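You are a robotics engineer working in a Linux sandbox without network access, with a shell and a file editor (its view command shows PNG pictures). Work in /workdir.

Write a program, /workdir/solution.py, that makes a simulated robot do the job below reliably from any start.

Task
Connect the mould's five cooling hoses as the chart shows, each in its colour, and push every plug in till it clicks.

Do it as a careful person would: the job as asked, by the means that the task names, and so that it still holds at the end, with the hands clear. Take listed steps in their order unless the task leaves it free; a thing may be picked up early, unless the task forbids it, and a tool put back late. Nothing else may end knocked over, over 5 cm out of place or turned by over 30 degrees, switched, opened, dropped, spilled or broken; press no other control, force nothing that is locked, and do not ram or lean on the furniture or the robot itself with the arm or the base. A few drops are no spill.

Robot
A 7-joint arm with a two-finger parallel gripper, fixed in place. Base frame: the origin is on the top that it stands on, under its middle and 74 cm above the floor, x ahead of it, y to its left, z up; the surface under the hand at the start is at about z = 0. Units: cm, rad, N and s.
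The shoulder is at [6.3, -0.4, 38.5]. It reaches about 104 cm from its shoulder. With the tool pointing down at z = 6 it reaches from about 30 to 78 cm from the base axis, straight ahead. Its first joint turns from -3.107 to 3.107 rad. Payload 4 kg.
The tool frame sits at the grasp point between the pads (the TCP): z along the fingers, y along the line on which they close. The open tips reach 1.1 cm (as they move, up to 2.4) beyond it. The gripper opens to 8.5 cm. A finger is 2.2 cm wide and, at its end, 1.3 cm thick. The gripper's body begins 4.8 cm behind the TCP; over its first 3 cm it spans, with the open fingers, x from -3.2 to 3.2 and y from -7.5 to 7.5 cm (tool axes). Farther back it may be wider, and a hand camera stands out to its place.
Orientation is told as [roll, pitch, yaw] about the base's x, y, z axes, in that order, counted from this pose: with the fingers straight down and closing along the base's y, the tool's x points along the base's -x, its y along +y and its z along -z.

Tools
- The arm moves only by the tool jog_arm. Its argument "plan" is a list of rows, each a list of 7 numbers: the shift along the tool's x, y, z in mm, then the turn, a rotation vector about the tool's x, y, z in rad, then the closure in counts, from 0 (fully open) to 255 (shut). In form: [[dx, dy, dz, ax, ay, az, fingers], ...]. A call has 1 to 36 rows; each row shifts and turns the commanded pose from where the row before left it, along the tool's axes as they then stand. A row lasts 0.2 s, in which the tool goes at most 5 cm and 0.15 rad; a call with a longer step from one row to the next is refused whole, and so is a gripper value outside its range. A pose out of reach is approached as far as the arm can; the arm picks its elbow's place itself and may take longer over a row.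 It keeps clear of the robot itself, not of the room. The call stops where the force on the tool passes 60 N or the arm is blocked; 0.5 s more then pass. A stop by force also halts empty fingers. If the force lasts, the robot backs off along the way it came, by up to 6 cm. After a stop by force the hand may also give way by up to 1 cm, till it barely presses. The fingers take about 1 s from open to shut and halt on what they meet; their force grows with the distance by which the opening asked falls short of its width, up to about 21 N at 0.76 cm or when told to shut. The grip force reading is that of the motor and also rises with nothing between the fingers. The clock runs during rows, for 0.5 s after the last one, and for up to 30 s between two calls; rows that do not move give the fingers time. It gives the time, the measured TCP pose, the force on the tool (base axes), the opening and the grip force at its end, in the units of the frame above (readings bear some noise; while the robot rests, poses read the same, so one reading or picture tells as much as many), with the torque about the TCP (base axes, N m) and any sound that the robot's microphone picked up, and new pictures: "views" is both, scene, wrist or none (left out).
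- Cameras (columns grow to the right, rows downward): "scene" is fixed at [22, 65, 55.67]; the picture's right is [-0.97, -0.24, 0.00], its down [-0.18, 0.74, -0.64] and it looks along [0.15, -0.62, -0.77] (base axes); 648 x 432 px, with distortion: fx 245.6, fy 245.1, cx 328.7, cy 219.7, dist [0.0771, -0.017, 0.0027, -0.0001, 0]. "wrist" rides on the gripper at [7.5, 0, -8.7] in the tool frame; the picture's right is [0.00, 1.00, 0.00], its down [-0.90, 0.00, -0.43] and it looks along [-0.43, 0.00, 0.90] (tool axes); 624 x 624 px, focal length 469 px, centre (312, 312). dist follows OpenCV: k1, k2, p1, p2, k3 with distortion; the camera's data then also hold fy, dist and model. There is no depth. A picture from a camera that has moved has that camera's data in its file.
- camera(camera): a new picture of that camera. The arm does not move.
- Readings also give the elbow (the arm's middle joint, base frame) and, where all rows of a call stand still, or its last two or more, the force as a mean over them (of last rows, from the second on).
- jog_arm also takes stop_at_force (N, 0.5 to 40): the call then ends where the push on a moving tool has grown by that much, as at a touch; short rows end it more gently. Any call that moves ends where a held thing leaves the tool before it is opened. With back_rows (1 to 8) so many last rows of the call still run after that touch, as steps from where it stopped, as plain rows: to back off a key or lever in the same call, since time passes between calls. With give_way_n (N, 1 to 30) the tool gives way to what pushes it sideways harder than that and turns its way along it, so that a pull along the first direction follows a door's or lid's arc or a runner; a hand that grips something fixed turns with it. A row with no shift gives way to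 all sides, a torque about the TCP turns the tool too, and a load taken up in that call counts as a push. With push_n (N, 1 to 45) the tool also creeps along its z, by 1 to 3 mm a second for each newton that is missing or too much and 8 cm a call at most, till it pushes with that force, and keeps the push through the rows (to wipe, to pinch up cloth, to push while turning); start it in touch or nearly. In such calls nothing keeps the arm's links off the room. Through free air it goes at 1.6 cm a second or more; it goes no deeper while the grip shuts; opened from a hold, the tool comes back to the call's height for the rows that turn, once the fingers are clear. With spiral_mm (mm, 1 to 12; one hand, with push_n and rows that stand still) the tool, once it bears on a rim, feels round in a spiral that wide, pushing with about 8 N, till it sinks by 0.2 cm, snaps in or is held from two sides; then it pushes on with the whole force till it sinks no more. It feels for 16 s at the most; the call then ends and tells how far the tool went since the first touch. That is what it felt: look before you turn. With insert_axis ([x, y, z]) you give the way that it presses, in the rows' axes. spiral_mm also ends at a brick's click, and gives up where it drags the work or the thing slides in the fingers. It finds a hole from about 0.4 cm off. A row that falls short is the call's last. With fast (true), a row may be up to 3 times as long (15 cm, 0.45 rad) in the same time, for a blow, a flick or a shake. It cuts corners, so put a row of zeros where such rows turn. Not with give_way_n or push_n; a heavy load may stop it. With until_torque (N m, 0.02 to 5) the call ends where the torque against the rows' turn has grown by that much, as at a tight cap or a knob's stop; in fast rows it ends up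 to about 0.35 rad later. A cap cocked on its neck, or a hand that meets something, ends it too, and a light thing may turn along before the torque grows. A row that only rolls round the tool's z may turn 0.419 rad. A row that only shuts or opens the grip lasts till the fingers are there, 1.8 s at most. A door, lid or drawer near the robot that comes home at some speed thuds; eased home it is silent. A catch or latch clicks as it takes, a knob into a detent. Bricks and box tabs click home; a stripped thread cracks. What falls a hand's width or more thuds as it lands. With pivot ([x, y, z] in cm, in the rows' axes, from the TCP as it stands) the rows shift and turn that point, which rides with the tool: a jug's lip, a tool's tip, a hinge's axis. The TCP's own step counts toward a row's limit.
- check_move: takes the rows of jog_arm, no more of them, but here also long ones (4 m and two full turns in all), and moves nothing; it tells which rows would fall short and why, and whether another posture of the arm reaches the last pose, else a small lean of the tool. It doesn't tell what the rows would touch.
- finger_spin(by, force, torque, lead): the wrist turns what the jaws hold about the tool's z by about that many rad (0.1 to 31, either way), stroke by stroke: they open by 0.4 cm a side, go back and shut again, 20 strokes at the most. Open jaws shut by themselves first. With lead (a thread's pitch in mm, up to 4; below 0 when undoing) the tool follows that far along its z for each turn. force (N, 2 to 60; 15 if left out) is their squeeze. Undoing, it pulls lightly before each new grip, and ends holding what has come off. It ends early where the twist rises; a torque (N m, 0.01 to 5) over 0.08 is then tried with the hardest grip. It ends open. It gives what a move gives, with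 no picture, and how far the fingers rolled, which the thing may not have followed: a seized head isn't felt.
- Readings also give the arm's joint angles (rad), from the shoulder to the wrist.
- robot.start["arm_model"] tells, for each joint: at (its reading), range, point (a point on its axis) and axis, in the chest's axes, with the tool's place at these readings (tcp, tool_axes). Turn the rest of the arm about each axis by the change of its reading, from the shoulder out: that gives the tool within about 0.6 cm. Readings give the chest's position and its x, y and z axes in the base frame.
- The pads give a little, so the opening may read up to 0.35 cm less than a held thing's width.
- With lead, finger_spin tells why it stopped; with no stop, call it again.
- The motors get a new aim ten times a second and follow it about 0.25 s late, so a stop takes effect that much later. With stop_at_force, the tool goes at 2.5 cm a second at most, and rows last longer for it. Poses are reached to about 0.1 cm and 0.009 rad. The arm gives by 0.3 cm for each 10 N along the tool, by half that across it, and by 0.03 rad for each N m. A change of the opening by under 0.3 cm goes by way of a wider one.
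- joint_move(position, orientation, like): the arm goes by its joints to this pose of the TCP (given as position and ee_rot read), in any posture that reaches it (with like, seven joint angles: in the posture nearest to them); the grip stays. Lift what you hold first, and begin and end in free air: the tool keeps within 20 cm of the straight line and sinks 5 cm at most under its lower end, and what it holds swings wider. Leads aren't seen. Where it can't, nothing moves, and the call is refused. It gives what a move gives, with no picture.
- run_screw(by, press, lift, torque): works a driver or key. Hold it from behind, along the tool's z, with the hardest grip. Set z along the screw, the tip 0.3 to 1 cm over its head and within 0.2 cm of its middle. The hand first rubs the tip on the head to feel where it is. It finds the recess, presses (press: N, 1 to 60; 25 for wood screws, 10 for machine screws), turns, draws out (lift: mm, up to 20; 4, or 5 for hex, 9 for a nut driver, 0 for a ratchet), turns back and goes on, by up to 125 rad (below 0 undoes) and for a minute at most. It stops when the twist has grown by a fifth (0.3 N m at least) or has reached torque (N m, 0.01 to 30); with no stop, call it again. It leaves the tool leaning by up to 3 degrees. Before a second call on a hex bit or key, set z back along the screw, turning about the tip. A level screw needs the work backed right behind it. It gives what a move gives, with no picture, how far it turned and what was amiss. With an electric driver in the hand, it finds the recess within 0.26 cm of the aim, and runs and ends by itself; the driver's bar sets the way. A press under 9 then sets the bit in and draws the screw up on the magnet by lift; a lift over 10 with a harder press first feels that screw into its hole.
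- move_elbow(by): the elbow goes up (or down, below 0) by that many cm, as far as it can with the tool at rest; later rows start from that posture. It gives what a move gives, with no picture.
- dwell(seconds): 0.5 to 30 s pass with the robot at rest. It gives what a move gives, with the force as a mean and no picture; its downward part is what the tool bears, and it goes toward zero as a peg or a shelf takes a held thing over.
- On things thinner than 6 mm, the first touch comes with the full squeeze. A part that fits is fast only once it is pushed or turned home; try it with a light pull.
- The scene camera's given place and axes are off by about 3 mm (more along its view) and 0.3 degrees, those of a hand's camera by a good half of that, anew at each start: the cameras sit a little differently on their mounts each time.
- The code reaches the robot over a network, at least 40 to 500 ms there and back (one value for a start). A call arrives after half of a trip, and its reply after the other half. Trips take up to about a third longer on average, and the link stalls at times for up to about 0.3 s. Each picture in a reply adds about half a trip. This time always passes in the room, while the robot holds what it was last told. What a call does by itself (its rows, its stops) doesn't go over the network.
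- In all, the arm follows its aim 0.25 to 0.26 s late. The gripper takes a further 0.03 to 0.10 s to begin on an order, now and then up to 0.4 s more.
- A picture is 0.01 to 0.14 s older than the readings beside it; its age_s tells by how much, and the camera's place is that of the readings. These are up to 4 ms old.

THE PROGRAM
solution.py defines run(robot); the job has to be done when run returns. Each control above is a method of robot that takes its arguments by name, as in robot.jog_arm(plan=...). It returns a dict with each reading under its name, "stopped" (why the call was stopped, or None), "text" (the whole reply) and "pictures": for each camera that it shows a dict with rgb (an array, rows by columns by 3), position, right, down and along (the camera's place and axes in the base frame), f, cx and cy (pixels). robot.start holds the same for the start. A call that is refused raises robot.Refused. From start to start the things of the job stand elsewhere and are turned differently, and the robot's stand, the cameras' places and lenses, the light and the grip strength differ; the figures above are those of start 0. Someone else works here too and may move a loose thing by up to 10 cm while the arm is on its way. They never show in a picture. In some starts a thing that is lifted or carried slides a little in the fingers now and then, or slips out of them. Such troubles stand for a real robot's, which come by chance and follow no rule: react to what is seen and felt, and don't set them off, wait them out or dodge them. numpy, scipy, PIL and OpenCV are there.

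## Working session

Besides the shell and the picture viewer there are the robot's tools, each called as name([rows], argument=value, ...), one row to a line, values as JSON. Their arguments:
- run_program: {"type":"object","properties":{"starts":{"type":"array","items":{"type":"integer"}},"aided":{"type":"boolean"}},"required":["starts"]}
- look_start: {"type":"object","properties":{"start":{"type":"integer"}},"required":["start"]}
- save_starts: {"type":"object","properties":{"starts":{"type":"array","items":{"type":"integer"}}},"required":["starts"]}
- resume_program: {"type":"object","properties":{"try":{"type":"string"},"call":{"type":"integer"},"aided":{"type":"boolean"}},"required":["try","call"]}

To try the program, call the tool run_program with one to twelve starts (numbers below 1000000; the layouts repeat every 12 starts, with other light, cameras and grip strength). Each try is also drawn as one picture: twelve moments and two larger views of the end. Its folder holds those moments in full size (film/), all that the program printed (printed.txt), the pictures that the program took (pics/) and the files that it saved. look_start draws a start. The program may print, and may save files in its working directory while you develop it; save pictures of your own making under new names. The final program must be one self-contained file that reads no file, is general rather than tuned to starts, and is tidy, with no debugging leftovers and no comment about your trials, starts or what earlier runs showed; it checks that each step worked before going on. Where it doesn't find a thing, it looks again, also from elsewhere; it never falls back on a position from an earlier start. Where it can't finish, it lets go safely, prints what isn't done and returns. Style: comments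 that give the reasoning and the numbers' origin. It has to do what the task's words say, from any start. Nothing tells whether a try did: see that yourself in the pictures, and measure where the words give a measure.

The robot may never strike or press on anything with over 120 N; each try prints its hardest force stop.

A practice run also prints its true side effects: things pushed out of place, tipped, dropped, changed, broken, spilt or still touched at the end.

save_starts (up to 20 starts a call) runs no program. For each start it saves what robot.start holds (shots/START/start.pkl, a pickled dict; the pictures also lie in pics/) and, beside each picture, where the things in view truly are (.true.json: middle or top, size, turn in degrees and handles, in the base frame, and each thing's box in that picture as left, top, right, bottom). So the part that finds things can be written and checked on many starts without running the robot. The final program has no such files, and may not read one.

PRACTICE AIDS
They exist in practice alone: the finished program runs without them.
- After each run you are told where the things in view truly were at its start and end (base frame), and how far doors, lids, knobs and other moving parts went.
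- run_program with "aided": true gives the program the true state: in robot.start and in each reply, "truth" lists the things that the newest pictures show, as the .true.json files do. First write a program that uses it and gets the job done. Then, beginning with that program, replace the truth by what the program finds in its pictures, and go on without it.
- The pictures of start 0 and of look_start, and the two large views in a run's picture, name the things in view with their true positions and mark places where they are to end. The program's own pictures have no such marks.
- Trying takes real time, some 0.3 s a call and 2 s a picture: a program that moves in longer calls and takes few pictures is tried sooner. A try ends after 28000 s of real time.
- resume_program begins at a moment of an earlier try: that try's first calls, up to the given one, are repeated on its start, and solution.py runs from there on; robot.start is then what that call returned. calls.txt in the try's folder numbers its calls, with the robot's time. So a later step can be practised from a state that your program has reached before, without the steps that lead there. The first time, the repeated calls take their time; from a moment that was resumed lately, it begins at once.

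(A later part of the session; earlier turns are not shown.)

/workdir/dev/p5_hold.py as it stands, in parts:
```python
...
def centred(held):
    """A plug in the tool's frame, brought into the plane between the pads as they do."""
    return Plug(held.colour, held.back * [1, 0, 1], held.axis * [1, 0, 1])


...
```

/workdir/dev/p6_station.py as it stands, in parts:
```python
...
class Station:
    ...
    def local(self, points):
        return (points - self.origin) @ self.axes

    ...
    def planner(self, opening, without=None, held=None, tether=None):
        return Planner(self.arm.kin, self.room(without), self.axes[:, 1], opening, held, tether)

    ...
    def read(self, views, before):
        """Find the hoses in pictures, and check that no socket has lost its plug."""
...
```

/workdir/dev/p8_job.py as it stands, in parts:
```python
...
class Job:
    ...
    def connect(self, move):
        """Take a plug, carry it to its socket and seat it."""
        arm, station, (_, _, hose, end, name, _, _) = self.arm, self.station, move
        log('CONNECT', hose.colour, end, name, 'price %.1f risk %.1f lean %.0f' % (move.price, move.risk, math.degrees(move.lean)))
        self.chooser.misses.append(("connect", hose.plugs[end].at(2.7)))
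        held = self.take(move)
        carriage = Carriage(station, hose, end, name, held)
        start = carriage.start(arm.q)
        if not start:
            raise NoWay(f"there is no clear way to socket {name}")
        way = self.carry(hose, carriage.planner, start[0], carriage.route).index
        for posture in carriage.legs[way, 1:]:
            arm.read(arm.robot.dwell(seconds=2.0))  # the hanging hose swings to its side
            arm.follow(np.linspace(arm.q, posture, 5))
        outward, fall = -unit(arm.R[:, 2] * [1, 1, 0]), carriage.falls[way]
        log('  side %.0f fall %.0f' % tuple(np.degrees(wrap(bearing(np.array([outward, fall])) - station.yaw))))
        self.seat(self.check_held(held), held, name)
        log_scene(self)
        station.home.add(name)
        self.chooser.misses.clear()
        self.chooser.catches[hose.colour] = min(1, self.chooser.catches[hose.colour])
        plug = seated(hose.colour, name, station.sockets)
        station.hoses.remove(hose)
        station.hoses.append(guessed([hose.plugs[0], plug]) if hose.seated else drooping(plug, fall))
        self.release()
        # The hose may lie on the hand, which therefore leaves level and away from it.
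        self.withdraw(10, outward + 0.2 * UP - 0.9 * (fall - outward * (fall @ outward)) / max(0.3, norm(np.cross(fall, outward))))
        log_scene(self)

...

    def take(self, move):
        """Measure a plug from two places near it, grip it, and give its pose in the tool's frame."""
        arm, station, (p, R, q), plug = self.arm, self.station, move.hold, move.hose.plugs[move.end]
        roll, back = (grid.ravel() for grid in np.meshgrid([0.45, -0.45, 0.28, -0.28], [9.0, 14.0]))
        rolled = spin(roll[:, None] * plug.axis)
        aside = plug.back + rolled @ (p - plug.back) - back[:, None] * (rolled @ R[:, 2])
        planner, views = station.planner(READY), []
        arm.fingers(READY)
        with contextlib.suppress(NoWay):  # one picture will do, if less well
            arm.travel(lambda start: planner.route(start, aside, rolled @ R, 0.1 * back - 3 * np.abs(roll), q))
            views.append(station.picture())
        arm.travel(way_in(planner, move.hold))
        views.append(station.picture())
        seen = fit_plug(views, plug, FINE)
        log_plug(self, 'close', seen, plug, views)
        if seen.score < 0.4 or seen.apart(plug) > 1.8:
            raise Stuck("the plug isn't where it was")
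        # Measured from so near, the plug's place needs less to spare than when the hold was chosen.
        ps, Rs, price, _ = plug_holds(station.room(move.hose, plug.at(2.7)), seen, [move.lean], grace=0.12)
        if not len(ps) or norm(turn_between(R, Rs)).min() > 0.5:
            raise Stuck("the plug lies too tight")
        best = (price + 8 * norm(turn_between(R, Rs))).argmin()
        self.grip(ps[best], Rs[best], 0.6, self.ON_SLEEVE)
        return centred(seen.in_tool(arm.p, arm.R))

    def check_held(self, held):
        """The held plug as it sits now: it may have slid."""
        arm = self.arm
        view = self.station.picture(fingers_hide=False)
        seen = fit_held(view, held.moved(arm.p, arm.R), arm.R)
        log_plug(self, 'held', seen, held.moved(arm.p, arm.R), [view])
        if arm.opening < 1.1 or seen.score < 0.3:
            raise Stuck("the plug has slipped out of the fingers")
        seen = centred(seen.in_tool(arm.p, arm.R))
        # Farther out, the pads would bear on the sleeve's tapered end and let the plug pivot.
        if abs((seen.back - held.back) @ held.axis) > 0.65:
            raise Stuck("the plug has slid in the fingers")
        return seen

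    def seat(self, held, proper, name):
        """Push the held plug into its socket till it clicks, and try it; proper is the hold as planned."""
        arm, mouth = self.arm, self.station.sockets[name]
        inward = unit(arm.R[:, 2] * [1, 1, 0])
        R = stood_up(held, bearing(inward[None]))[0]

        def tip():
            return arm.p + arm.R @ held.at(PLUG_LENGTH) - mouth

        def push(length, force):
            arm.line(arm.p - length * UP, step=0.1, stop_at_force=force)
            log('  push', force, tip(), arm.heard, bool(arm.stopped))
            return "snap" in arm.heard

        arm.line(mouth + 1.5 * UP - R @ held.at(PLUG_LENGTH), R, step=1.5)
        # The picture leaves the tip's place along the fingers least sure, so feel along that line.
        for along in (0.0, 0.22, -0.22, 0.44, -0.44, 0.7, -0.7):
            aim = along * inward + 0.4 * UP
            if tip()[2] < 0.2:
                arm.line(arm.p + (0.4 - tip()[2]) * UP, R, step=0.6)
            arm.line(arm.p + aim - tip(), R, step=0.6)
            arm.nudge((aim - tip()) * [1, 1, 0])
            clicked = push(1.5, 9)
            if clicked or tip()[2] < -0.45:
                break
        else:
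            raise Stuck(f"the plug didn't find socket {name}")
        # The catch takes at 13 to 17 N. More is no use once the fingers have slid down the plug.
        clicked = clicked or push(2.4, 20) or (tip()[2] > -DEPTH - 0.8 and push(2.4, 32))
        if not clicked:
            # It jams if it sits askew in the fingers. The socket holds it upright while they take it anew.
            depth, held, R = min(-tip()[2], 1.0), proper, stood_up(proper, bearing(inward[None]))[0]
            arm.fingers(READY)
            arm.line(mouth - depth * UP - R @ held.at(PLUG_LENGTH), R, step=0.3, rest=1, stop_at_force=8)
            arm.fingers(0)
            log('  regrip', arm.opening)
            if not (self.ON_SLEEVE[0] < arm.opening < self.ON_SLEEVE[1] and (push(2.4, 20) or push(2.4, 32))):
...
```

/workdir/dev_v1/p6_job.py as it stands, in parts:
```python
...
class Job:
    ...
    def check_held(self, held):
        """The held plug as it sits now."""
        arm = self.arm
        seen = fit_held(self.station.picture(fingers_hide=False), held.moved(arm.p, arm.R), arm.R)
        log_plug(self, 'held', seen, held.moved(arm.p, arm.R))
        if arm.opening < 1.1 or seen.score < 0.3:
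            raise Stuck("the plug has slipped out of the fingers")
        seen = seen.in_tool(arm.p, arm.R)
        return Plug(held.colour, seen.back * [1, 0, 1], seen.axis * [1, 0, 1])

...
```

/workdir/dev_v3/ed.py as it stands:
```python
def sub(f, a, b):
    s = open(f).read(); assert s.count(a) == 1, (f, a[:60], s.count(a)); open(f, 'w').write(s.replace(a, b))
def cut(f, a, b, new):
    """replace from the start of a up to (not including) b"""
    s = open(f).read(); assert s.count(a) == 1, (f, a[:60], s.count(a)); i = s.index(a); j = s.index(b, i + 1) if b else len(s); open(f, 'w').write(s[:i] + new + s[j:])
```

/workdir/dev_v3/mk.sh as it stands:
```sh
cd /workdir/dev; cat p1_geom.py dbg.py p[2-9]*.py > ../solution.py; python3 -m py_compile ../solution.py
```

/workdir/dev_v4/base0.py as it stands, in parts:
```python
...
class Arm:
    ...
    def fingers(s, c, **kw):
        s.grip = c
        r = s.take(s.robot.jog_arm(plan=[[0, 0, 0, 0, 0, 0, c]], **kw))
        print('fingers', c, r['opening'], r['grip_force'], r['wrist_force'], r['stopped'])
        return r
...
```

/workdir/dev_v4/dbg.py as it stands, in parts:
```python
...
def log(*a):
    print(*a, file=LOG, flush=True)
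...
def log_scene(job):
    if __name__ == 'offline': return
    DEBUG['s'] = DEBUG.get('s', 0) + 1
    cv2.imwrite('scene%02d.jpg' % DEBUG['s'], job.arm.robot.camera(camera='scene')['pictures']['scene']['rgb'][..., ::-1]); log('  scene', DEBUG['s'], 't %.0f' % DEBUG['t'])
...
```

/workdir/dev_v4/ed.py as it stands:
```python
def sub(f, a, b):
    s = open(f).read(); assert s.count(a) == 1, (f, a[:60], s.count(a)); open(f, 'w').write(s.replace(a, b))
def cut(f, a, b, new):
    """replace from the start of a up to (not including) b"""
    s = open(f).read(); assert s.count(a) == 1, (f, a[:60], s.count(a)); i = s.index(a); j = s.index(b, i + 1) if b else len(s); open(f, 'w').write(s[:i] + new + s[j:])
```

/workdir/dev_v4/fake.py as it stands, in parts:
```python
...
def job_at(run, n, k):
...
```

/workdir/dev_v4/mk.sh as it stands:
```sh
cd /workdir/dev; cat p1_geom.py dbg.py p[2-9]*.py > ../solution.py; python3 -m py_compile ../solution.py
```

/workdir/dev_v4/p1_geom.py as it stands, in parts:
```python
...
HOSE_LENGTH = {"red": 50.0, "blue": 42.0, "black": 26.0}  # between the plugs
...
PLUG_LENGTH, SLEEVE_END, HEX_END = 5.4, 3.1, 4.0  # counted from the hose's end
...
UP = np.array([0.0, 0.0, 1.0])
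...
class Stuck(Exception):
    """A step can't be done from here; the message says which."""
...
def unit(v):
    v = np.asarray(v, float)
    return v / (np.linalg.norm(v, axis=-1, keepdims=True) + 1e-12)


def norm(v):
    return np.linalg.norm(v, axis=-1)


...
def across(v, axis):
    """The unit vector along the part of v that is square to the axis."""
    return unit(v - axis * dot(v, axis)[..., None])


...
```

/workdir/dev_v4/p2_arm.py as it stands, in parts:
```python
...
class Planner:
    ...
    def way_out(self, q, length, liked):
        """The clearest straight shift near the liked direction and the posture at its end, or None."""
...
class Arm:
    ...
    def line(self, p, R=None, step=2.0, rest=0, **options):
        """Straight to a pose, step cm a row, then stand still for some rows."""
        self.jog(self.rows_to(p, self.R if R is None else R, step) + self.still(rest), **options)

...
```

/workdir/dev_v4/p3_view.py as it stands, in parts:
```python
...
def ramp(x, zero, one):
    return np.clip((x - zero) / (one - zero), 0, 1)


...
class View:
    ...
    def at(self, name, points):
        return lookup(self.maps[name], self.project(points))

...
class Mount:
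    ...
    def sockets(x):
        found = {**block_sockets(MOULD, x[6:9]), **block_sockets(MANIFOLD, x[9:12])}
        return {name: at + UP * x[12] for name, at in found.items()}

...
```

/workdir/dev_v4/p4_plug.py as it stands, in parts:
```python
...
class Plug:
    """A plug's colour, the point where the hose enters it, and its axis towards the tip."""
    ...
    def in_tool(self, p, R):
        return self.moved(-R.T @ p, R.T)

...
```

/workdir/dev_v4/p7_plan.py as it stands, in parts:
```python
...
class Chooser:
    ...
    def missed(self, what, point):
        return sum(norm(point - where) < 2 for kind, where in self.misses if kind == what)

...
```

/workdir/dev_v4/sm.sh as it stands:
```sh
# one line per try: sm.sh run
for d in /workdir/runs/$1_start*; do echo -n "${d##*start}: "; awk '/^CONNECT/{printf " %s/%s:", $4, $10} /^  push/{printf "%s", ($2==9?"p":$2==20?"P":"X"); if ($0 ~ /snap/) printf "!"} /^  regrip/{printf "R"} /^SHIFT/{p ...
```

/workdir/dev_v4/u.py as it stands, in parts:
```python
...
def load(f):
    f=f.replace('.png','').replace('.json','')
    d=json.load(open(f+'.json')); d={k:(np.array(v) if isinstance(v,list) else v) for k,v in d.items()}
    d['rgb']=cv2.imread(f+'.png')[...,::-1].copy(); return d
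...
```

```bash
cd /workdir; sh dev/mk.sh; sh dev/sm.sh 029; sh dev/sm.sh 031; cat dev/t22.py; cat dev/fake.py; cat dev/t8.py
```

```text
24:  3/45:pP! shift-blue B/45:pP! 5/45:pP! D/45:pP! 2/12:pP! C/35:pP! A/55:(T) shift-blue 6/45:pP! A/45:pP! shift-black 1/45:pP! 4/45:pP!
25:  D/45:pP! 5/25:pP! B/45:pP! shift-blue 3/35:pP! shift-red C/45:pP! 2/25:(T) shift-red 2/25:pppPX! A/45:pP! 6/35:pppP! shift-black 1/45:pP! 4/45:pP!
26:  B/45:pP! 3/45:pP! 5/45:pP! D/35:(T) shift-red D/45:pP! 2/35:pppP! C/35:pP! shift-blue A/35:pP! 6/35:(T) shift-blue 6/35:pP! shift-black 1/45:ppppP! 4/45:pP!
27:  3/45:pP! B/35:pP! 5/45:pP! shift-red D/45:pP! 2/45:pP! C/35:pP! A/35:pPX! shift-blue 6/35:pP! shift-black 1/45:pP! 4/45:pP!
28:  D/45:pP! 5/45:ppP! B/45:pP! 3/35:pP! 2/35:pP! C/45:pP! A/45:pP! shift-blue 6/45:ppP! 1/12:pP! shift-black 4/45:pP!
29:  3/45:pP! B/45:pP! 5/45:pP! D/35:pP! shift-red shift-red shift-red C/35:(T) C/45:pP! shift-red 2/25:pppP! A/45:pP! 6/25:pppPX! shift-black 1/45:pP! 4/45:pP!
30:  B/45:(T) B/45:pP! 3/45:ppP!<thud> D/55:pP! 5/45:ppP! 2/45:ppP! C/25:(T) shift-red C/25:pP! 1/45:pP! shift-black 4/45:pP! A/45:(T) 6/45:pP! A/45:pP!
31: <S> B/45:pP! 3/35:pP! D/45:pP! shift-red shift-red 5/45:pP! C/45:pP! 2/35:pP! A/35:pP! 6/45:pP! shift-black 1/45:ppp<S>PXRPX! 4/45:pP!
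32:  5/45:ppP! D/45:pP! 3/45:ppP! B/35:pP! 2/45:pP! C/25:pppppP! 6/45:pP! A/45:pP! shift-black 1/45:pP! 4/45:pP!
33:  B/25:pP! 3/35:pP! D/45:pP! 5/35:pP! 2/45:pP! C/25:pP! 6/45:pP! A/45:pP! shift-black<S>(T) 1/0:(T) 1/25:(T) shift-black(T) shift-black(T)(T)(T)
34:  3/45:pP! B/45:pP! 5/45:ppP! D/45:pP! C/35:pP! shift-red 2/45:pP! 4/45:pP! 1/45:pP! 6/45:pP! A/45:pP!
35:  shift-blue B/45:pP! 3/45:pP! 5/25:pP! D/35:pP! C/35:pP! 2/35:pP! A/45:pP! 6/12:pP! shift-black 1/45:pP! 4/45:pP!
36:  3/45:ppP!X shift-blue B/35:pppP!X 5/45:ppP!X D/45:<thud>pP!X 2/12:pP!X C/45:pP!X A/45:(T) shift-blue A/35:ppP!X shift-blue 6/35:pP!X shift-black 1/45:ppP!X 4/45:pP!X
37:  D/45:pP!X 5/25:pP!X B/45:pP!X shift-blue 3/45:pP!X shift-red C/45:pP!X shift-red 2/45:pP!X A/45:pP!X 6/45:pP!X shift-black 1/55:(T) 1/55:pppP!X 4/45:pP!X
38:  B/45:pP!X 3/35:pP!X 5/45:pP!X D/35:pppP!X 2/35:pP!X C/35:pP!X shift-blue shift-blue<thud><thud,> shift-black 4/45:pP!X shift-black shift-black shift-black shift-black shift-black shift-black shift-black shift-black shift-black
39:  3/45:pP!X B/45:pP!X 5/45:pP!X shift-red D/45:pP!X 2/45:pP!X C/12:pP!X A/35:pPX!X shift-blue 6/35:pP!X shift-black 1/55:pP!X 4/45:pP!X
40:  D/45:pP!X 5/45:pP!X B/45:pP!X 3/45:pP!X 2/35:pppP!X C/45:pP!X A/35:pP!X 6/35:pP!X 1/12:pppPX!X 4/55:ppP!X
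41:  3/45:pP!X B/45:pP!X shift-red 5/45:pP!X shift-red(T) shift-red(T) shift-red D/35:pP!X 2/45:pP!X C/35:pP!X shift-blue shift-blue A/25:(T) 6/45:pP!X shift-blue A/45:pP!X(T) shift-black 1/45:pP!X 4/45:pP!X
42:  3/45:ppP!X B/45:pP!X 5/45:pP!X shift-red D/45:pP!X 2/45:pP!X C/45:pP!X 1/55:pP!X 4/45:ppppP!X 6/45:ppP!X shift-blue(T) shift-blue A/45:pP!X
43:  B/45:pP!X 3/45:pP!X D/45:pP!X shift-red shift-red 5/45:pP!X C/45:pP!X 2/45:pP!X A/35:pP!X 6/55:pP!X shift-black 1/45:pP!X 4/45:pP!X
44:  5/45:pP!X D/45:pP!X 3/45:ppP!X B/45:pP!X 2/45:pP!X shift-red shift-red C/35:pP!X 6/45:ppP!X A/45:pP!X shift-black 1/45:pP!X 4/45:pP!X
45:  B/25:pP!X 3/35:pP!X D/45:pP!X 5/35:pP!X 2/45:pP!X C/35:pP!X 6/45:pP!X A/35:pP!X shift-black<S><S>(T) shift-black(T) shift-black(T) shift-black(T)(T)(T)
46:  5/45:ppppppp(T) B/35:pP!X 3/45:pP!X 5/45:ppppppp(T) 5/45:pP!X D/45:pP!X C/35:pppP!X shift-red 2/45:ppppppp(T) 2/45:pP!X A/45:pP!X 6/45:pP!X 1/45:pP!X 4/45:ppP!X
47:  shift-blue B/45:pP!X 3/45:(T) 3/35:pP!X 5/25:pppP!X D/45:pP!X C/35:pP!X 2/45:<thud>pP!X A/35:pP!X<S>
exec(open('/workdir/dev/fake.py').read())
import sys
def hoses(d, k):
    A = pickle.load(open(d + '/survey%02d.pkl' % k, 'rb')); o, ax, yaw = A['frame']
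    return [Hose(h[0], [Plug(**p) for p in h[1]], *h[2:]) for h in A['hoses']], lambda p: (np.asarray(p) - o) @ ax
def state(h, loc):
    s = loc(h.spine()); return '%s[%s>%s st %.2f vmin %.0f vmax %.0f top %.0f p %.2f]' % (h.colour, s[0].round().astype(int), s[-1].round().astype(int), norm(h.line[0] - h.line[-1]) / HOSE_LENGTH[h.colour], s[:, 1].min(), s[:, 1].max(), s[:, 2].max(), h.price)
for d in sorted(sum((glob.glob('/workdir/runs/%03d_start*' % int(r)) for r in sys.argv[1:]), [])):
    s = 0; act = 'start'; prev = set()
    for l in open(d + '/log.txt'):
        if l.startswith('CONNECT'): act = ' '.join(l.split()[:4])
        if l.startswith('  shift'): sh = l.strip()
        if l.startswith('SHIFT'): act = sh
        if l.startswith('survey'):
            s = int(l.split()[1]); H, loc = hoses(d, s)
            odd = [h for h in H if not h.seated and (loc(h.spine())[:, 1].min() < 3 or norm(h.line[0] - h.line[-1]) / HOSE_LENGTH[h.colour] < 0.8 or h.line[:, 2].max() > 6) and h.price < 0.6]
            now = {(h.colour, tuple((loc(h.spine())[[0, -1]].sum(0) // 12)[:2])) for h in odd}
            if (now - prev) or (prev and act and act.startswith('shift')): print(d[-2:], s, act, '=>', *[state(h, loc) for h in odd])
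            prev = now; act = ''
exec(open('/workdir/dev/off.py').read())
import traceback
class Fake:
    class Refused(Exception): pass
    def __init__(s, start, q):
        s.start = start; s.kin = Kinematics(start); s.q = np.array(q); s.op = 8.5; s.trail = []; s.n = 0
    def reply(s, **k):
        p, R = s.kin.forward(s.q)[:2]; s.n += 1
        return {'position': p, 'ee_rot': Rotation.from_matrix(R @ FINGERS_DOWN).as_euler('xyz'), 'joint angles': s.q, 'opening': s.op, 'wrist_force': [0, 0, 0], 'stopped': None, 'time': 0, **k}
    def joint_move(s, position, orientation, like):
        R = Rotation.from_euler('xyz', orientation).as_matrix() @ FINGERS_DOWN
        q = s.kin.solve(np.array([position]), R[None], np.array([like]), 10)[0][0]
        s.trail += list(np.linspace(s.q, q, 8)); s.q = q; return s.reply()
    def dwell(s, seconds): return s.reply()
    def jog_arm(s, plan, **o):
        p, R = s.kin.forward(s.q)[:2]
        for r in plan:
            p = p + R @ np.array(r[:3]) / 10; R = R @ spin(r[3:6]); s.q = s.kin.solve(p[None], R[None], s.q[None], 6)[0][0]; s.trail.append(s.q)
        s.op = max(1.47, 8.55 * (1 - plan[-1][6] / 255)); return s.reply()
def run_dir(run, n): return '/workdir/runs/%03d_start%d' % (run, n)
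def start_dict(n):
    return pickle.load(open(f'/workdir/shots/{n if os.path.exists(f"/workdir/shots/{n}") else n % 12}/start.pkl', 'rb'))
def job_at(run, n, k):
    d = pickle.load(open(run_dir(run, n) + '/survey%02d.pkl' % k, 'rb'))
    rb = Fake(start_dict(n), d['q']); job = Job(rb); st = job.station; job.arm.read(rb.reply())
    S = d['sockets']; o, ax, yaw = d['frame']; m = np.mean([S[x] for x in 'ABCD'], 0); e = S['A'] - S['C'] + S['B'] - S['D']
    st.furnish(np.r_[o[:2], yaw], np.r_[m[:2], math.atan2(e[1], e[0])]); st.sockets = S; st.mount.error = d['error']
    st.hoses = [Hose(h[0], [Plug(**p) for p in h[1]], *h[2:]) for h in d['hoses']]
    name = None
    for l in open(run_dir(run, n) + '/log.txt'):
        if l.startswith('CONNECT'): name = l.split()[3]
        if l.startswith(('  push', '  poke')) and 'snap' in l: st.home.add(name)
        if l.startswith('survey %d ' % k): break
    st.home = d.get('home', st.home); st.edge = d.get('edge', 26.5); job.d = d
    return job
_pics = {}
def views_at(run, n, d, mount, blocks, opening=8.5, after=0):
    if (run, n) not in _pics:
        fs = sorted(glob.glob(run_dir(run, n) + '/pics/*wrist.json'), key=lambda f: int(os.path.basename(f).split('_')[0]))
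        _pics[run, n] = fs, np.array([json.load(open(f))['position'] for f in fs]), np.array([json.load(open(f)).get('age_s', 0) for f in fs])
    fs, P, A = _pics[run, n]; out = []
    for k, e in enumerate(d['eyes']):
        far = norm(P - e[:3]) + (np.abs(A - d['ages'][k]) if d.get('ages') and d['ages'][k] is not None else 0)
        i = far.argmin(); v = View(loadpic(fs[i]), mount, opening); v.hide_behind(blocks); v.file = fs[i]; out.append(v)
    return out
exec(open('/workdir/dev/fake.py').read())
import sys
Station.picture = lambda s, **k: None
fit_plug = lambda v, p, st: Plug(p.colour, p.back, p.axis, .9)
Job.check_held = lambda s, h: h
Job.seat = lambda s, h, p, n: None
log_plug = lambda *a: None
_log = log; V = '-v' in sys.argv; args = [a for a in sys.argv[1:] if a != '-v']
log = lambda *a: None if str(a[0]).startswith(('  at', '  open') + (() if V else ('  prove',))) else _log(*a, '|') if V else print(*a, end=' | ')
cases = [tuple(map(int, a.split(','))) for a in args]
for run, n, k in cases:
    job = job_at(run, n, k); st = job.station; print(run, n, k, ''.join(sorted(st.home)), end=' : '); t = time.process_time()
    try:
        move = job.chooser.choose(); t1 = time.process_time() - t; (job.connect if isinstance(move, Connect) else job.shift)(move)
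        print('ok %.1fs' % t1, job.arm.robot.n, 'calls')
    except Stuck as e:
        tb = traceback.extract_tb(e.__traceback__); print('FAIL', e, [(f.name, f.lineno) for f in tb][1:], '%.1fs' % (time.process_time() - t))
```

```bash
cd /workdir; OMP_NUM_THREADS=1 python3 dev/t22.py 29 31 2>&1 | cut -c1-260; ls runs | tr '\n' ' ' | cut -c1-1500; cat dev/off.py
```

```text
24 8 CONNECT red 1 C => blue[[ 9 21  2]>[-25   6   3] st 0.81 vmin 6 vmax 21 top 15 p 0.26]
24 10 shift black price 0.4 2.6 turn 11 rise 5 [-20.4    8.88   2.57] -> [-24.79  16.89   2.8 ] => blue[[13 21  2]>[-21   6   3] st 0.81 vmin 6 vmax 21 top 14 p 0.26]
26 9 CONNECT red 1 C => blue[[-10   9   3]>[-33  -4   3] st 0.58 vmin -4 vmax 9 top 20 p 0.32]
26 10 shift blue price 0.7 0.1 turn -16 rise 7 [-21.33   2.46  20.54] -> [-16.99  14.77   3.7 ] =>
28 7 CONNECT red 1 C => blue[[-24  14   3]>[12  8  2] st 0.80 vmin 8 vmax 14 top 14 p 0.20]
29 5 CONNECT red 1 D => red[[-31  11   2]>[-27   8   1] st 0.11 vmin 8 vmax 14 top 13 p 0.30] blue[[ 2 12  1]>[-32   7   2] st 0.74 vmin 7 vmax 19 top 12 p 0.27]
29 6 shift red price 1.3 0.8 turn 24 rise 5 [-8.68 14.38 11.51] -> [-11.21  23.79  11.51] => red[[-25   8   3]>[-22  10   1] st 0.12 vmin 8 vmax 18 top 14 p 0.34] blue[[ 1 16  1]>[-29   6   2] st 0.69 vmin 6 vmax 22 top 12 p 0.26]
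29 7 shift red price 0.7 0.2 turn -24 rise 5 [-6.05 16.62 12.86] -> [-12.03  20.32  12.86] => red[[-20  10   1]>[-26   7   3] st 0.16 vmin 7 vmax 17 top 14 p 0.35] blue[[ 1 16  1]>[-28   6   2] st 0.68 vmin 6 vmax 22 top 12 p 0.29]
29 10 shift red price 0.4 0.6 turn -31 rise 5 [-4.86 16.94 11.05] -> [-0.82 23.73  3.29] => red[[-17  10   1]>[-21   9   3] st 0.13 vmin 9 vmax 19 top 14 p 0.34] blue[[-26   6   2]>[ 2 15  1] st 0.65 vmin 6 vmax 23 top 11 p 0.30]
29 11 CONNECT red 1 C => red[[-17  10   1]>[-22   9   3] st 0.13 vmin 9 vmax 19 top 13 p 0.31] blue[[-27   6   2]>[ 2 15  1] st 0.67 vmin 6 vmax 22 top 11 p 0.26]
29 12 CONNECT red 1 C => blue[[ 3 15  1]>[-26   6   3] st 0.66 vmin 6 vmax 19 top 15 p 0.33]
29 13 shift red price 0.7 3.3 turn 34 rise 12 [-4.83 13.36  9.14] -> [-14.73  24.46   9.14] => blue[[ 1 19  1]>[-26   6   3] st 0.66 vmin 6 vmax 22 top 14 p 0.42]
29 14 CONNECT red 1 2 => blue[[-27   6   3]>[ 5 18  1] st 0.74 vmin 6 vmax 20 top 15 p 0.28]
31 9 CONNECT red 1 2 => blue[[-28  19   2]>[ 7 12  2] st 0.77 vmin 8 vmax 19 top 14 p 0.24]
35 1 start => blue[[-15  21   1]>[  3 -11   3] st 0.83 vmin -11 vmax 21 top 10 p 0.20]
35 2 shift blue price 1.8 0.5 turn 70 rise 20 [0.27 9.75 7.95] -> [-20.2   20.01   3.  ] => blue[[ 1 11  1]>[-11  12   1] st 0.32 vmin 11 vmax 24 top 2 p 0.19]
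35 5 CONNECT red 1 5 => blue[[-12  13   1]>[-3 15  1] st 0.25 vmin 13 vmax 31 top 1 p 0.21]
36 8 CONNECT red 1 C => blue[[-26   6   3]>[ 6 22  2] st 0.76 vmin 6 vmax 22 top 15 p 0.27]
36 10 shift black price 0.4 3.1 turn 11 rise 5 [-18.84   8.79   2.57] -> [-23.32  17.06   2.79] => blue[[-19   4   4]>[ 5 16  3] st 0.59 vmin 4 vmax 16 top 19 p 0.32]
38 7 CONNECT red 1 C => blue[[-10   8   2]>[-33  -4   3] st 0.57 vmin -4 vmax 8 top 20 p 0.29]
38 8 shift blue price 0.7 0.6 turn -14 rise 9 [-19.31   2.09  18.97] -> [-14.46  15.32   3.67] => blue[[-1 20  1]>[-25   1   9] st 0.70 vmin 1 vmax 21 top 19 p 0.34]
38 9 shift blue price 0.7 0.1 turn -48 rise 10 [-18.23  14.75  18.07] -> [-20.03  16.71   3.  ] =>
40 7 CONNECT red 1 C => blue[[-24  14   3]>[12  8  2] st 0.79 vmin 8 vmax 14 top 15 p 0.21]
41 9 CONNECT red 1 D => red[[-34  18   2]>[-39   7   1] st 0.19 vmin 4 vmax 18 top 11 p 0.27] blue[[-32   8   2]>[10 10  1] st 0.91 vmin 5 vmax 10 top 7 p 0.25]
41 12 shift blue price 0.8 1.3 turn -28 rise 17 [-12.72   3.81  11.13] -> [-8.61 17.24  3.63] => blue[[21 13  1]>[-21   0   7] st 0.95 vmin -0 vmax 13 top 7 p 0.26]
41 13 shift blue price 0.5 1.3 turn -10 rise 24 [-8.53 10.13  3.56] -> [-10.62  17.65   3.51] => blue[[-20   0   8]>[20 16  1] st 0.94 vmin 0 vmax 16 top 8 p 0.26]
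42 8 CONNECT red 1 C => black[[-23  14   2]>[-2  6  3] st 0.76 vmin 6 vmax 14 top 11 p 0.33]
43 9 CONNECT red 1 2 => blue[[-23  18   3]>[9 7 2] st 0.73 vmin 5 vmax 18 top 16 p 0.26]
47 1 start => blue[[-15  21   1]>[  3 -11   3] st 0.83 vmin -11 vmax 21 top 11 p 0.22]
47 2 shift blue price 1.8 0.5 turn 68 rise 20 [0.31 9.81 8.19] -> [-20.17  20.02   2.99] => blue[[ 3 14  2]>[-12  11   1] st 0.38 vmin 11 vmax 24 top 2 p 0.18]
003_start0 004_start0 005_start0 006_start0 007_start0 008_start0 008_start8 009_start1 009_start10 009_start11 009_start2 009_start3 009_start4 009_start5 009_start6 009_start7 009_start9 010_start10 010_start6 011_start4 011_start6 012_start0 012_start10 013_start1 013_start11 013_start2 013_start3 013_start4 013_start5 013_start6 013_start7 013_start8 013_start9 014_start9 015_start12 015_start13 015_start14 015_start15 015_start16 015_start17 015_start18 015_start19 015_start20 015_start21 015_start22 015_start23 016_start9 017_start21 018_start21 019_start21 020_start21 021_start21 022_start21 023_start21 024_start21 025_start21 026_start21 027_start21 028_start21 029_start24 029_start25 029_start26 029_start27 029_start28 029_start29 029_start30 029_start31 029_start32 029_start33 029_start34 029_start35 030_start45 031_start36 031_start37 031_start38 031_start39 031_start40 031_start41 031_start42 031_start43 031_start44 031_start45 031_start46 031_start47 032_start47 033_start0 033_start1 033_start10 033_start2 033_start4 033_start8 
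import glob, os, json, types
__name__ = 'offline'
for f in ['p1_geom.py', 'dbg.py'] + sorted(glob.glob('/workdir/dev/p[2-9]*.py')):
    exec(compile(open(os.path.join('/workdir/dev', f)).read(), f, 'exec'))
def loadpic(f):
    f = f.replace('.png', '').replace('.json', '')
    d = json.load(open(f + '.json')); d = {k: (np.array(v) if isinstance(v, list) else v) for k, v in d.items()}
    d['rgb'] = cv2.imread(f + '.png')[..., ::-1].copy(); return d
def start_of(n):
    s = pickle.load(open(f'/workdir/shots/{n}/start.pkl', 'rb')); a = Arm(types.SimpleNamespace(start=s))
    return a, Mount(a, s['pictures']['wrist'])
def survey_dir(n): return glob.glob(f'/workdir/runs/00[89]_start{n}')[0]
def survey_pics(n): return [loadpic(f) for f in sorted(glob.glob(survey_dir(n) + '/pics/*wrist.png'))[1:]]
def save(name, ims, cols):
    ims = list(ims)
    while len(ims) % cols: ims.append(np.zeros_like(ims[0]))
    cv2.imwrite('/workdir/v/' + name, np.vstack([np.hstack(ims[i:i + cols]) for i in range(0, len(ims), cols)])[..., ::-1])
STA = pickle.load(open('/workdir/dev/station.pkl', 'rb'))
def blocks_of(n):
    mo = STA[n][1]; Rm = spin(UP * mo[2]); o = np.r_[mo[:2], 0]; r = Room(); r.boxes = r.boxes[:1]
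    r.add(o + Rm @ [0.7, 0, 4.15], (11.7, 5.8, 4.15), mo[2]); r.add(o + Rm @ [-25, 0, 2.9], (5.6, 5, 2.9), mo[2]); return r.boxes
def true_plugs(T):
    out = []
    for t in T:
        if t['name'].endswith(' hose'):
            for e in np.unique(np.array(t['corners']), axis=0):
                c = [np.array(x['centre']) for x in T if x['name'] == 'hose plug']
                c = sorted(c, key=lambda x: abs(norm(x - e) - 2.5))
                if c and abs(norm(c[0] - e) - 2.5) < 0.2: out.append(Plug(t['name'].split()[0], c[0] - 2.7 * unit(c[0] - e), c[0] - e))
    return out
def draw(v, hoses, size=480):
    im = (np.clip(v.rgb, 0, 1) * 255).astype(np.uint8).copy()
    for i, h in enumerate(hoses):
        col = [(0, 255, 0), (255, 255, 0), (255, 0, 255), (0, 255, 255), (255, 255, 255)][i % 5]
        cv2.polylines(im, [np.int32(v.project(h.line) * 8)], False, col, 1, cv2.LINE_AA, 3)
        for p in h.plugs: cv2.arrowedLine(im, *[tuple(map(int, x)) for x in v.project(p.at(np.array([0, 5.4])))], col, 1, cv2.LINE_AA, tipLength=.3)
    return cv2.resize(im, (size, size), interpolation=cv2.INTER_AREA)
def check(hoses, TT, tol=.5):
    T = []
    for tt in TT:
        for q in true_plugs(tt):
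            if all(q.apart(x) > .3 for x in T): T.append(q)
    pl = [p for h in hoses for p in h.plugs]
    for q in T:
        p = min(pl, key=lambda p: p.apart(q))
        if p.apart(q) > tol: print('  OFF', q.colour, q.at(2.7), p.colour, '%.2f' % p.score, p.at(2.7) - q.at(2.7), '%.0f deg' % np.degrees(np.arccos(min(1, p.axis @ q.axis))))
    C = [(t['name'][:-5], np.array(t['centre'])) for tt in TT for t in tt if t['name'].endswith(' hose')]
    print('  ', [(h.colour, round(float(h.price), 2), [round(float(p.score), 2) for p in h.plugs], round(float(min(norm(resample(h.line, .2) - c).min() for k, c in C if k == h.colour)), 2)) for h in hoses])
```

```bash
cd /workdir; grep -A16 '^  held' runs/031_start46/log.txt | grep 'held\|push\|TROUBLE' | cut -c1-120 | head -48; cat > /tmp/a.py <<'E'
exec(open('/workdir/dev/fake.py').read())
for n in range(36,48):
    j=job_at(31,n,1); st=j.station
    print(n, 'base', st.local(np.zeros(3)).round(0), 'edge %.0f' % st.edge, 'chords', [round(norm(h.line[0]-h.line[-1])/HOSE_LENGTH[h.colour],2) for h in st.hoses])
E
OMP_NUM_THREADS=1 python3 /tmp/a.py; for n in 24 25 26 27 28 29 30 31 32 34 35; do grep -A8 '^CONNECT black' runs/029_start$n/log.txt | grep 'CONNECT\|side' | awk '{printf "%s ", ($1=="CONNECT"? $4 : $2"/"$4)}'; echo -n ' | '; done; for n in 36 37 38 39 40 41 42 43 44 46; do grep -A8 '^CONNECT black' runs/031_start$n/log.txt | grep 'CONNECT\|side' | awk '{printf "%s ", ($1=="CONNECT"? $4 : $2"/"$4)}'; echo -n ' | '; done
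```

```text
  held score 0.79 moved [-0.14  0.08  0.01] [ 0.    0.01 -0.  ] 
  push 9 [0.   0.07 0.03]  True
  push 9 [ 0.09 -0.13  0.02]  True
  push 9 [0.06 0.2  0.03]  True
  push 9 [-0.13 -0.48  0.  ]  True
  push 9 [0.25 0.27 0.02]  True
  push 9 [-0.24 -0.54  0.04]  True
  push 9 [0.32 0.49 0.03]  True
TROUBLE the plug didn't find socket 5
  held score 0.89 moved [0.05 0.14 0.05] [ 0.01  0.01 -0.01] 
  push 9 [-0.06 -0.09 -0.81]  False
  push 20 [-0.04 -0.17 -1.47] snap True
  push 10 [-0.05 -0.12 -1.47]  True
  held score 0.78 moved [-0.02  0.12  0.04] [ 0.    0.01 -0.  ] 
  push 9 [-0.14 -0.1  -0.66]  False
  push 20 [-0.09 -0.11 -1.3 ] snap True
  push 10 [-0.1  -0.11 -1.31]  True
  held score 0.81 moved [-0.11  0.13  0.06] [ 0.    0.01 -0.  ] 
  push 9 [ 0.17 -0.   -0.06]  True
  push 9 [ 0.01 -0.06 -0.08]  True
  push 9 [ 0.13  0.12 -0.05]  True
  push 9 [ 0.01 -0.45 -0.05]  True
  push 9 [ 0.11  0.38 -0.05]  True
  push 9 [-0.21 -0.75 -0.07]  True
  push 9 [ 0.23  0.76 -0.07]  True
TROUBLE the plug didn't find socket 5
  held score 0.80 moved [-0.02  0.12 -0.03] [ 0.    0.01 -0.  ] 
  push 9 [-0.15 -0.02 -0.76]  False
  push 20 [-0.11 -0.04 -1.46] snap True
  push 10 [-0.11 -0.04 -1.47]  True
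  held score 0.91 moved [ 0.01  0.14 -0.01] [ 0.02  0.01 -0.02] 
  push 9 [-0.12  0.01 -0.76]  False
  push 20 [-0.1  -0.04 -1.39] snap True
  push 10 [-0.1  -0.04 -1.38]  True
  held score 0.91 moved [0.09 0.14 0.04] [ 0.  0. -0.] 
  push 9 [ 0.17  0.02 -0.06]  True
  push 9 [ 0.02 -0.3  -0.09]  True
  push 9 [-0.1   0.02 -0.9 ]  True
  push 20 [-0.09 -0.06 -1.5 ] snap True
  push 10 [-0.1  -0.07 -1.5 ]  True
  held score 0.80 moved [-0.03  0.15 -0.  ] [ 0.  0. -0.] 
  push 9 [ 0.11 -0.12 -0.07]  True
  push 9 [ 0.16 -0.23 -0.07]  True
  push 9 [ 0.1   0.47 -0.05]  True
  push 9 [ 0.03 -0.49 -0.07]  True
  push 9 [ 0.05  0.36 -0.07]  True
  push 9 [ 0.01 -0.77 -0.05]  True
  push 9 [ 0.03  0.61 -0.08]  True
36 base [-50. -11.   0.] edge 26 chords [np.float64(0.99), np.float64(0.99), np.float64(1.0), np.float64(0.97), np.float64(0.98)]
37 base [-60.  -6.   0.] edge 26 chords [np.float64(0.99), np.float64(0.98), np.float64(0.98), np.float64(0.98), np.float64(0.98)]
38 base [-60. -21.   0.] edge 26 chords [np.float64(0.99), np.float64(0.99), np.float64(0.99), np.float64(0.99), np.float64(0.98)]
39 base [-65.  14.   0.] edge 26 chords [np.float64(0.99), np.float64(0.99), np.float64(0.99), np.float64(0.99), np.float64(0.97)]
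40 base [-65.  -6.   0.] edge 24 chords [np.float64(0.99), np.float64(0.99), np.float64(0.99), np.float64(0.99), np.float64(0.98)]
41 base [-60.   9.   0.] edge 25 chords [np.float64(0.99), np.float64(0.99), np.float64(0.98), np.float64(0.99), np.float64(0.98)]
42 base [-55.  -1.   0.] edge 24 chords [np.float64(0.99), np.float64(0.99), np.float64(0.99), np.float64(0.99), np.float64(0.96)]
43 base [-65.  -6.   0.] edge 24 chords [np.float64(0.97), np.float64(0.99), np.float64(0.98), np.float64(0.99), np.float64(0.97)]
44 base [-55.  -1.   0.] edge 24 chords [np.float64(0.99), np.float64(0.97), np.float64(0.99), np.float64(0.98), np.float64(0.98)]
45 base [-65.   4.   0.] edge 26 chords [np.float64(0.99), np.float64(1.0), np.float64(0.99), np.float64(0.99), np.float64(0.98)]
46 base [-60.  -1.   0.] edge 24 chords [np.float64(0.99), np.float64(0.99), np.float64(0.98), np.float64(0.99), np.float64(0.98)]
47 base [45. 14.  0.] edge 24 chords [np.float64(0.99), np.float64(0.99), np.float64(0.83), np.float64(0.99), np.float64(0.98)]
1 135/52 4 90/0  | 1 135/52 4 90/0  | 1 135/52 4 105/-0  | 1 135/52 4 90/0  | 1 135/52 4 105/0  | 1 120/52 4 90/0  | 1 135/52 4 90/-0  | 1 135/52 4 105/0  | 1 135/52 4 90/0  | 4 150/52 1 90/-180  | 1 135/52 4 90/0  | 1 135/52 4 90/0  | 1 135/52 1 135/52 4 90/0  | 4 135/52  | 1 135/52 4 90/0  | 1 135/52 4 90/0  | 1 120/52 4 90/0  | 1 150/52 4 90/0  | 1 135/52 4 105/0  | 1 135/52 4 90/0  | 1 135/52 4 90/0  | 
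```

```bash
cd /workdir; cat > dev/t23.py <<'E'
exec(open('/workdir/dev/off.py').read())
import re, sys
def vec(s): return np.array(s.split(), float)
rows = []
for d in sorted(sum((glob.glob('/workdir/runs/%03d_start*' % int(r)) for r in sys.argv[1:]), [])):
    files = sorted(glob.glob(d + '/held*.pkl')); k = -1; first = None
    for l in open(d + '/log.txt'):
        if l.startswith('  held'): k += 1; H = pickle.load(open(files[k], 'rb')); n = 0
        m = re.match(r'  push (\d+) \[(.*?)\]', l)
        if m and m[1] == '9':
            n += 1; t = vec(m[2])
            if n == 1: first = t
            if t[2] < -0.45:
                R = H['R']; seen = Plug(**H['seen']).in_tool(H['p'], R); bef = Plug(**H['before']).in_tool(H['p'], R)
                inw = unit(R[:, 2] * [1, 1, 0]); inn = across(UP, bef.axis)
                rows.append((int(d.split('start')[1]), n, t @ R[:, 1], seen.at(2.7)[1], seen.at(5.4)[1], t @ inw, (seen.at(5.4) - bef.at(5.4)) @ inn, first @ R[:, 1], first @ inw))
A = np.array(rows); print(len(A))
for s in np.unique(A[:, 0]): a = A[A[:, 0] == s]; print(int(s), 'n', a[:, 1].mean().round(1), 'lat %.2f±%.2f seen y %.2f±%.2f | along %.2f±%.2f moved %.2f' % (a[:, 2].mean(), a[:, 2].std(), a[:, 3].mean(), a[:, 3].std(), a[:, 5].mean(), a[:, 5].std(), a[:, 6].mean()))
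print('lat', A[:, 2].mean(), A[:, 2].std(), 'along', A[:, 5].mean(), A[:, 5].std())
for c in (3, 4): print(np.polyfit(A[:, c], A[:, 2], 1), np.corrcoef(A[:, c], A[:, 2])[0, 1])
print(np.polyfit(A[:, 6], A[:, 5], 1), np.corrcoef(A[:, 6], A[:, 5])[0, 1])
print('first poke lands lat', A[:, 7].mean(), A[:, 7].std(), 'along', A[:, 8].mean(), A[:, 8].std())
M = A[A[:, 1] > 1]; print('missed first: hole - first landing'); print(np.c_[M[:, 2] - M[:, 7], M[:, 5] - M[:, 8]].T)
print('missed first: hole'); print(np.c_[M[:, 2], M[:, 5]].T)
E
python3 dev/t23.py 29 31
```

```text
230
24 n 1.0 lat 0.02±0.03 seen y 0.01±0.02 | along 0.06±0.04 moved 0.03
25 n 1.4 lat 0.04±0.02 seen y -0.02±0.02 | along -0.03±0.09 moved -0.06
26 n 1.5 lat 0.05±0.01 seen y -0.04±0.02 | along 0.02±0.17 moved -0.07
27 n 1.0 lat 0.04±0.02 seen y -0.09±0.02 | along 0.01±0.11 moved -0.04
28 n 1.2 lat 0.00±0.06 seen y -0.03±0.03 | along 0.12±0.10 moved -0.05
29 n 1.4 lat 0.07±0.03 seen y -0.01±0.03 | along -0.01±0.11 moved 0.02
30 n 1.3 lat -0.06±0.03 seen y 0.07±0.04 | along 0.10±0.10 moved -0.01
31 n 1.2 lat -0.03±0.04 seen y 0.02±0.03 | along 0.04±0.10 moved -0.01
32 n 1.6 lat -0.05±0.05 seen y 0.02±0.03 | along 0.01±0.13 moved 0.03
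33 n 1.0 lat -0.07±0.02 seen y 0.07±0.02 | along 0.04±0.05 moved 0.03
34 n 1.1 lat -0.02±0.03 seen y 0.05±0.03 | along 0.07±0.07 moved 0.08
35 n 1.0 lat 0.01±0.03 seen y -0.05±0.03 | along -0.00±0.08 moved -0.04
36 n 1.6 lat -0.04±0.05 seen y -0.02±0.03 | along 0.10±0.16 moved -0.10
37 n 1.2 lat -0.01±0.03 seen y 0.05±0.02 | along 0.04±0.11 moved 0.05
38 n 1.3 lat 0.03±0.04 seen y -0.08±0.01 | along 0.05±0.11 moved -0.02
39 n 1.0 lat 0.02±0.02 seen y -0.01±0.06 | along 0.04±0.12 moved -0.03
40 n 1.5 lat -0.03±0.02 seen y 0.05±0.03 | along -0.05±0.09 moved -0.05
41 n 1.0 lat 0.00±0.01 seen y -0.04±0.02 | along 0.06±0.06 moved 0.00
42 n 1.5 lat -0.03±0.06 seen y 0.00±0.01 | along 0.13±0.15 moved 0.11
43 n 1.0 lat 0.01±0.05 seen y 0.00±0.04 | along 0.00±0.06 moved 0.09
44 n 1.2 lat -0.02±0.02 seen y 0.03±0.03 | along 0.07±0.09 moved -0.01
45 n 1.0 lat 0.04±0.03 seen y -0.05±0.02 | along 0.06±0.08 moved 0.03
46 n 1.3 lat -0.11±0.02 seen y 0.13±0.02 | along 0.02±0.07 moved 0.00
47 n 1.3 lat -0.08±0.03 seen y 0.03±0.04 | along -0.01±0.10 moved 0.02
lat -0.008743809075086999 0.056294363964960265 along 0.03862688149321489 0.11295020480170352
[-0.59 -0.01] -0.6187540534221323
[-0.59 -0.  ] -0.7041744527048228
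[0.58 0.04] 0.6654857506347409
first poke lands lat -0.0018215547890561032 0.0597040081226361 along 0.030829994612217613 0.07863514780203734
missed first: hole - first landing
[[-0.04  0.    0.05  0.01  0.01  0.02  0.17  0.01 -0.06 -0.    0.04  0.05 -0.12 -0.2  -0.03 -0.2   0.07 -0.02 -0.02 -0.06 -0.12 -0.06  0.05 -0.08 -0.15 -0.12 -0.11  0.06  0.02  0.02 -0.1  -0.26
  -0.34 -0.06]
 [-0.3  -0.3  -0.22  0.38  0.27  0.27 -0.23 -0.28  0.26  0.29  0.3  -0.3   0.24  0.13 -0.28  0.25  0.28 -0.28  0.26  0.43  0.26 -0.31 -0.26 -0.3  -0.22 -0.23  0.35  0.61  0.29  0.29  0.29 -0.07
   0.17 -0.24]]
missed first: hole
[[ 0.04  0.    0.04  0.06  0.03  0.03  0.1   0.07 -0.07 -0.06 -0.04  0.03 -0.11 -0.11 -0.02 -0.05  0.01 -0.03  0.01 -0.08 -0.18  0.03  0.02 -0.06 -0.05 -0.02 -0.07  0.02 -0.04 -0.02 -0.02 -0.09
  -0.08 -0.06]
 [-0.24 -0.13 -0.19  0.47  0.33  0.2  -0.14 -0.27  0.24  0.23  0.21 -0.21  0.12  0.14 -0.36  0.17  0.22 -0.32  0.24  0.24  0.16 -0.23 -0.2  -0.25 -0.12 -0.08  0.26  0.5   0.14  0.16  0.26 -0.05
   0.05 -0.21]]
```

```bash
cd /workdir; cp -r dev dev_v5; cd dev; cat > /tmp/e.py <<'E'
from ed import *
f = 'p8_job.py'
sub(f, '''        seen = centred(seen.in_tool(arm.p, arm.R))
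''', '''        seen = seen.in_tool(arm.p, arm.R)
''')
cut(f, '    def seat(self, held, proper, name):', '''        inward = unit(arm.R[:, 2] * [1, 1, 0])
        R = stood_up''', '''    def seat(self, seen, proper, name):
        """Push the held plug into its socket till it clicks, and try it.

        seen is the plug as the last picture shows it in the fingers, proper as they took it."""
        arm, mouth, held = self.arm, self.station.sockets[name], centred(seen)
''')
cut(f, "        # The picture leaves the tip's place along the fingers least sure", '''            if tip()[2] < 0.2:''', '''        # The picture and the grip tell the tip's place about equally well, and least well along
        # the fingers. Each poke goes where the bore most likely is, given those that missed.
        spots = np.stack(np.meshgrid(*[np.linspace(-0.8, 0.8, 33)] * 2), -1).reshape(-1, 2)
        odds = (1 + norm(spots / [0.3, 0.15]) ** 2) ** -2
        middle = R @ (held.at(PLUG_LENGTH) - (seen.at(PLUG_LENGTH) + proper.at(PLUG_LENGTH)) / 2)
        spots = middle * [1, 1, 0] + spots @ np.array([inward, np.cross(UP, inward)])

        def drawn_in(at):  # the socket's lead-in takes a tip that is 0.2 cm off
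            return ramp(norm((spots - at[..., None, :])[..., :2]), 0.26, 0.14)

        for _ in range(14):
            aim = spots[(drawn_in(spots) @ odds).argmax()] + 0.4 * UP
''')
sub(f, '''                break
        else:
            raise Stuck(f"the plug didn't find''', '''                break
            odds *= 1 - 0.95 * drawn_in(tip())
        else:
            raise Stuck(f"the plug didn't find''')
cut(f, '''        # The hose may lie on the hand, which therefore leaves level''', '''    def take(self, move):''', '''        self.leave(outward, -(fall - outward * (fall @ outward)) / max(0.3, norm(np.cross(fall, outward))))
        log_scene(self)

    def leave(self, outward, aside):
        """Take the hand away from a hose that may lie on it: level, to the side, and only then up.

        If it is held back as it rises, it has the hose on it after all, and tries another side."""
        arm, start = self.arm, self.arm.p
        for length, side in ((10, 0.9), (14, -0.9), (20, 0.0)):
            self.withdraw(length, outward + 0.2 * UP + side * aside)
            low = arm.p
            self.withdraw(22, UP + 0.4 * outward, stop_at_force=6)
            log('  leave', self.station.local(low), self.station.local(arm.p), bool(arm.stopped))
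            if "force" not in (arm.stopped or ""):
                return
            log('HELD BACK'); log_scene(self)
            arm.line(low)
            arm.line(start)
        raise Stuck("a hose lies on the hand")

    def withdraw(self, length, liked, **options):
        way = self.station.planner(self.arm.opening).way_out(self.arm.q, length, liked)
        if way:
            self.arm.line(self.arm.p + way[0], **options)

''')
E
PYTHONPATH=. python3 /tmp/e.py; cat > /tmp/b.py <<'E'
exec(open('/workdir/dev/off.py').read())
spots = np.stack(np.meshgrid(*[np.linspace(-0.8, 0.8, 33)] * 2), -1).reshape(-1, 2)
odds = (1 + norm(spots / [0.3, 0.15]) ** 2) ** -2
def drawn_in(at): return ramp(norm((spots - at[..., None, :])[..., :2]), 0.26, 0.14)
t=time.time()
for _ in range(14):
    aim = spots[(drawn_in(spots) @ odds).argmax()]; print(aim, end=' '); odds *= 1 - .95 * drawn_in(aim)
print(time.time()-t)
E
OMP_NUM_THREADS=1 python3 /tmp/b.py
```

```text
[0. 0.] [-0.3  0. ] [0.3 0. ] [ 0.  -0.2] [0.  0.2] [-0.55  0.  ] [0.55 0.  ] [ 0.3  -0.25] [-0.3  -0.25] [-0.3   0.25] [0.3  0.25] [-0.65 -0.25] [ 0.65 -0.25] [-0.65  0.25] 0.9196884632110596
```

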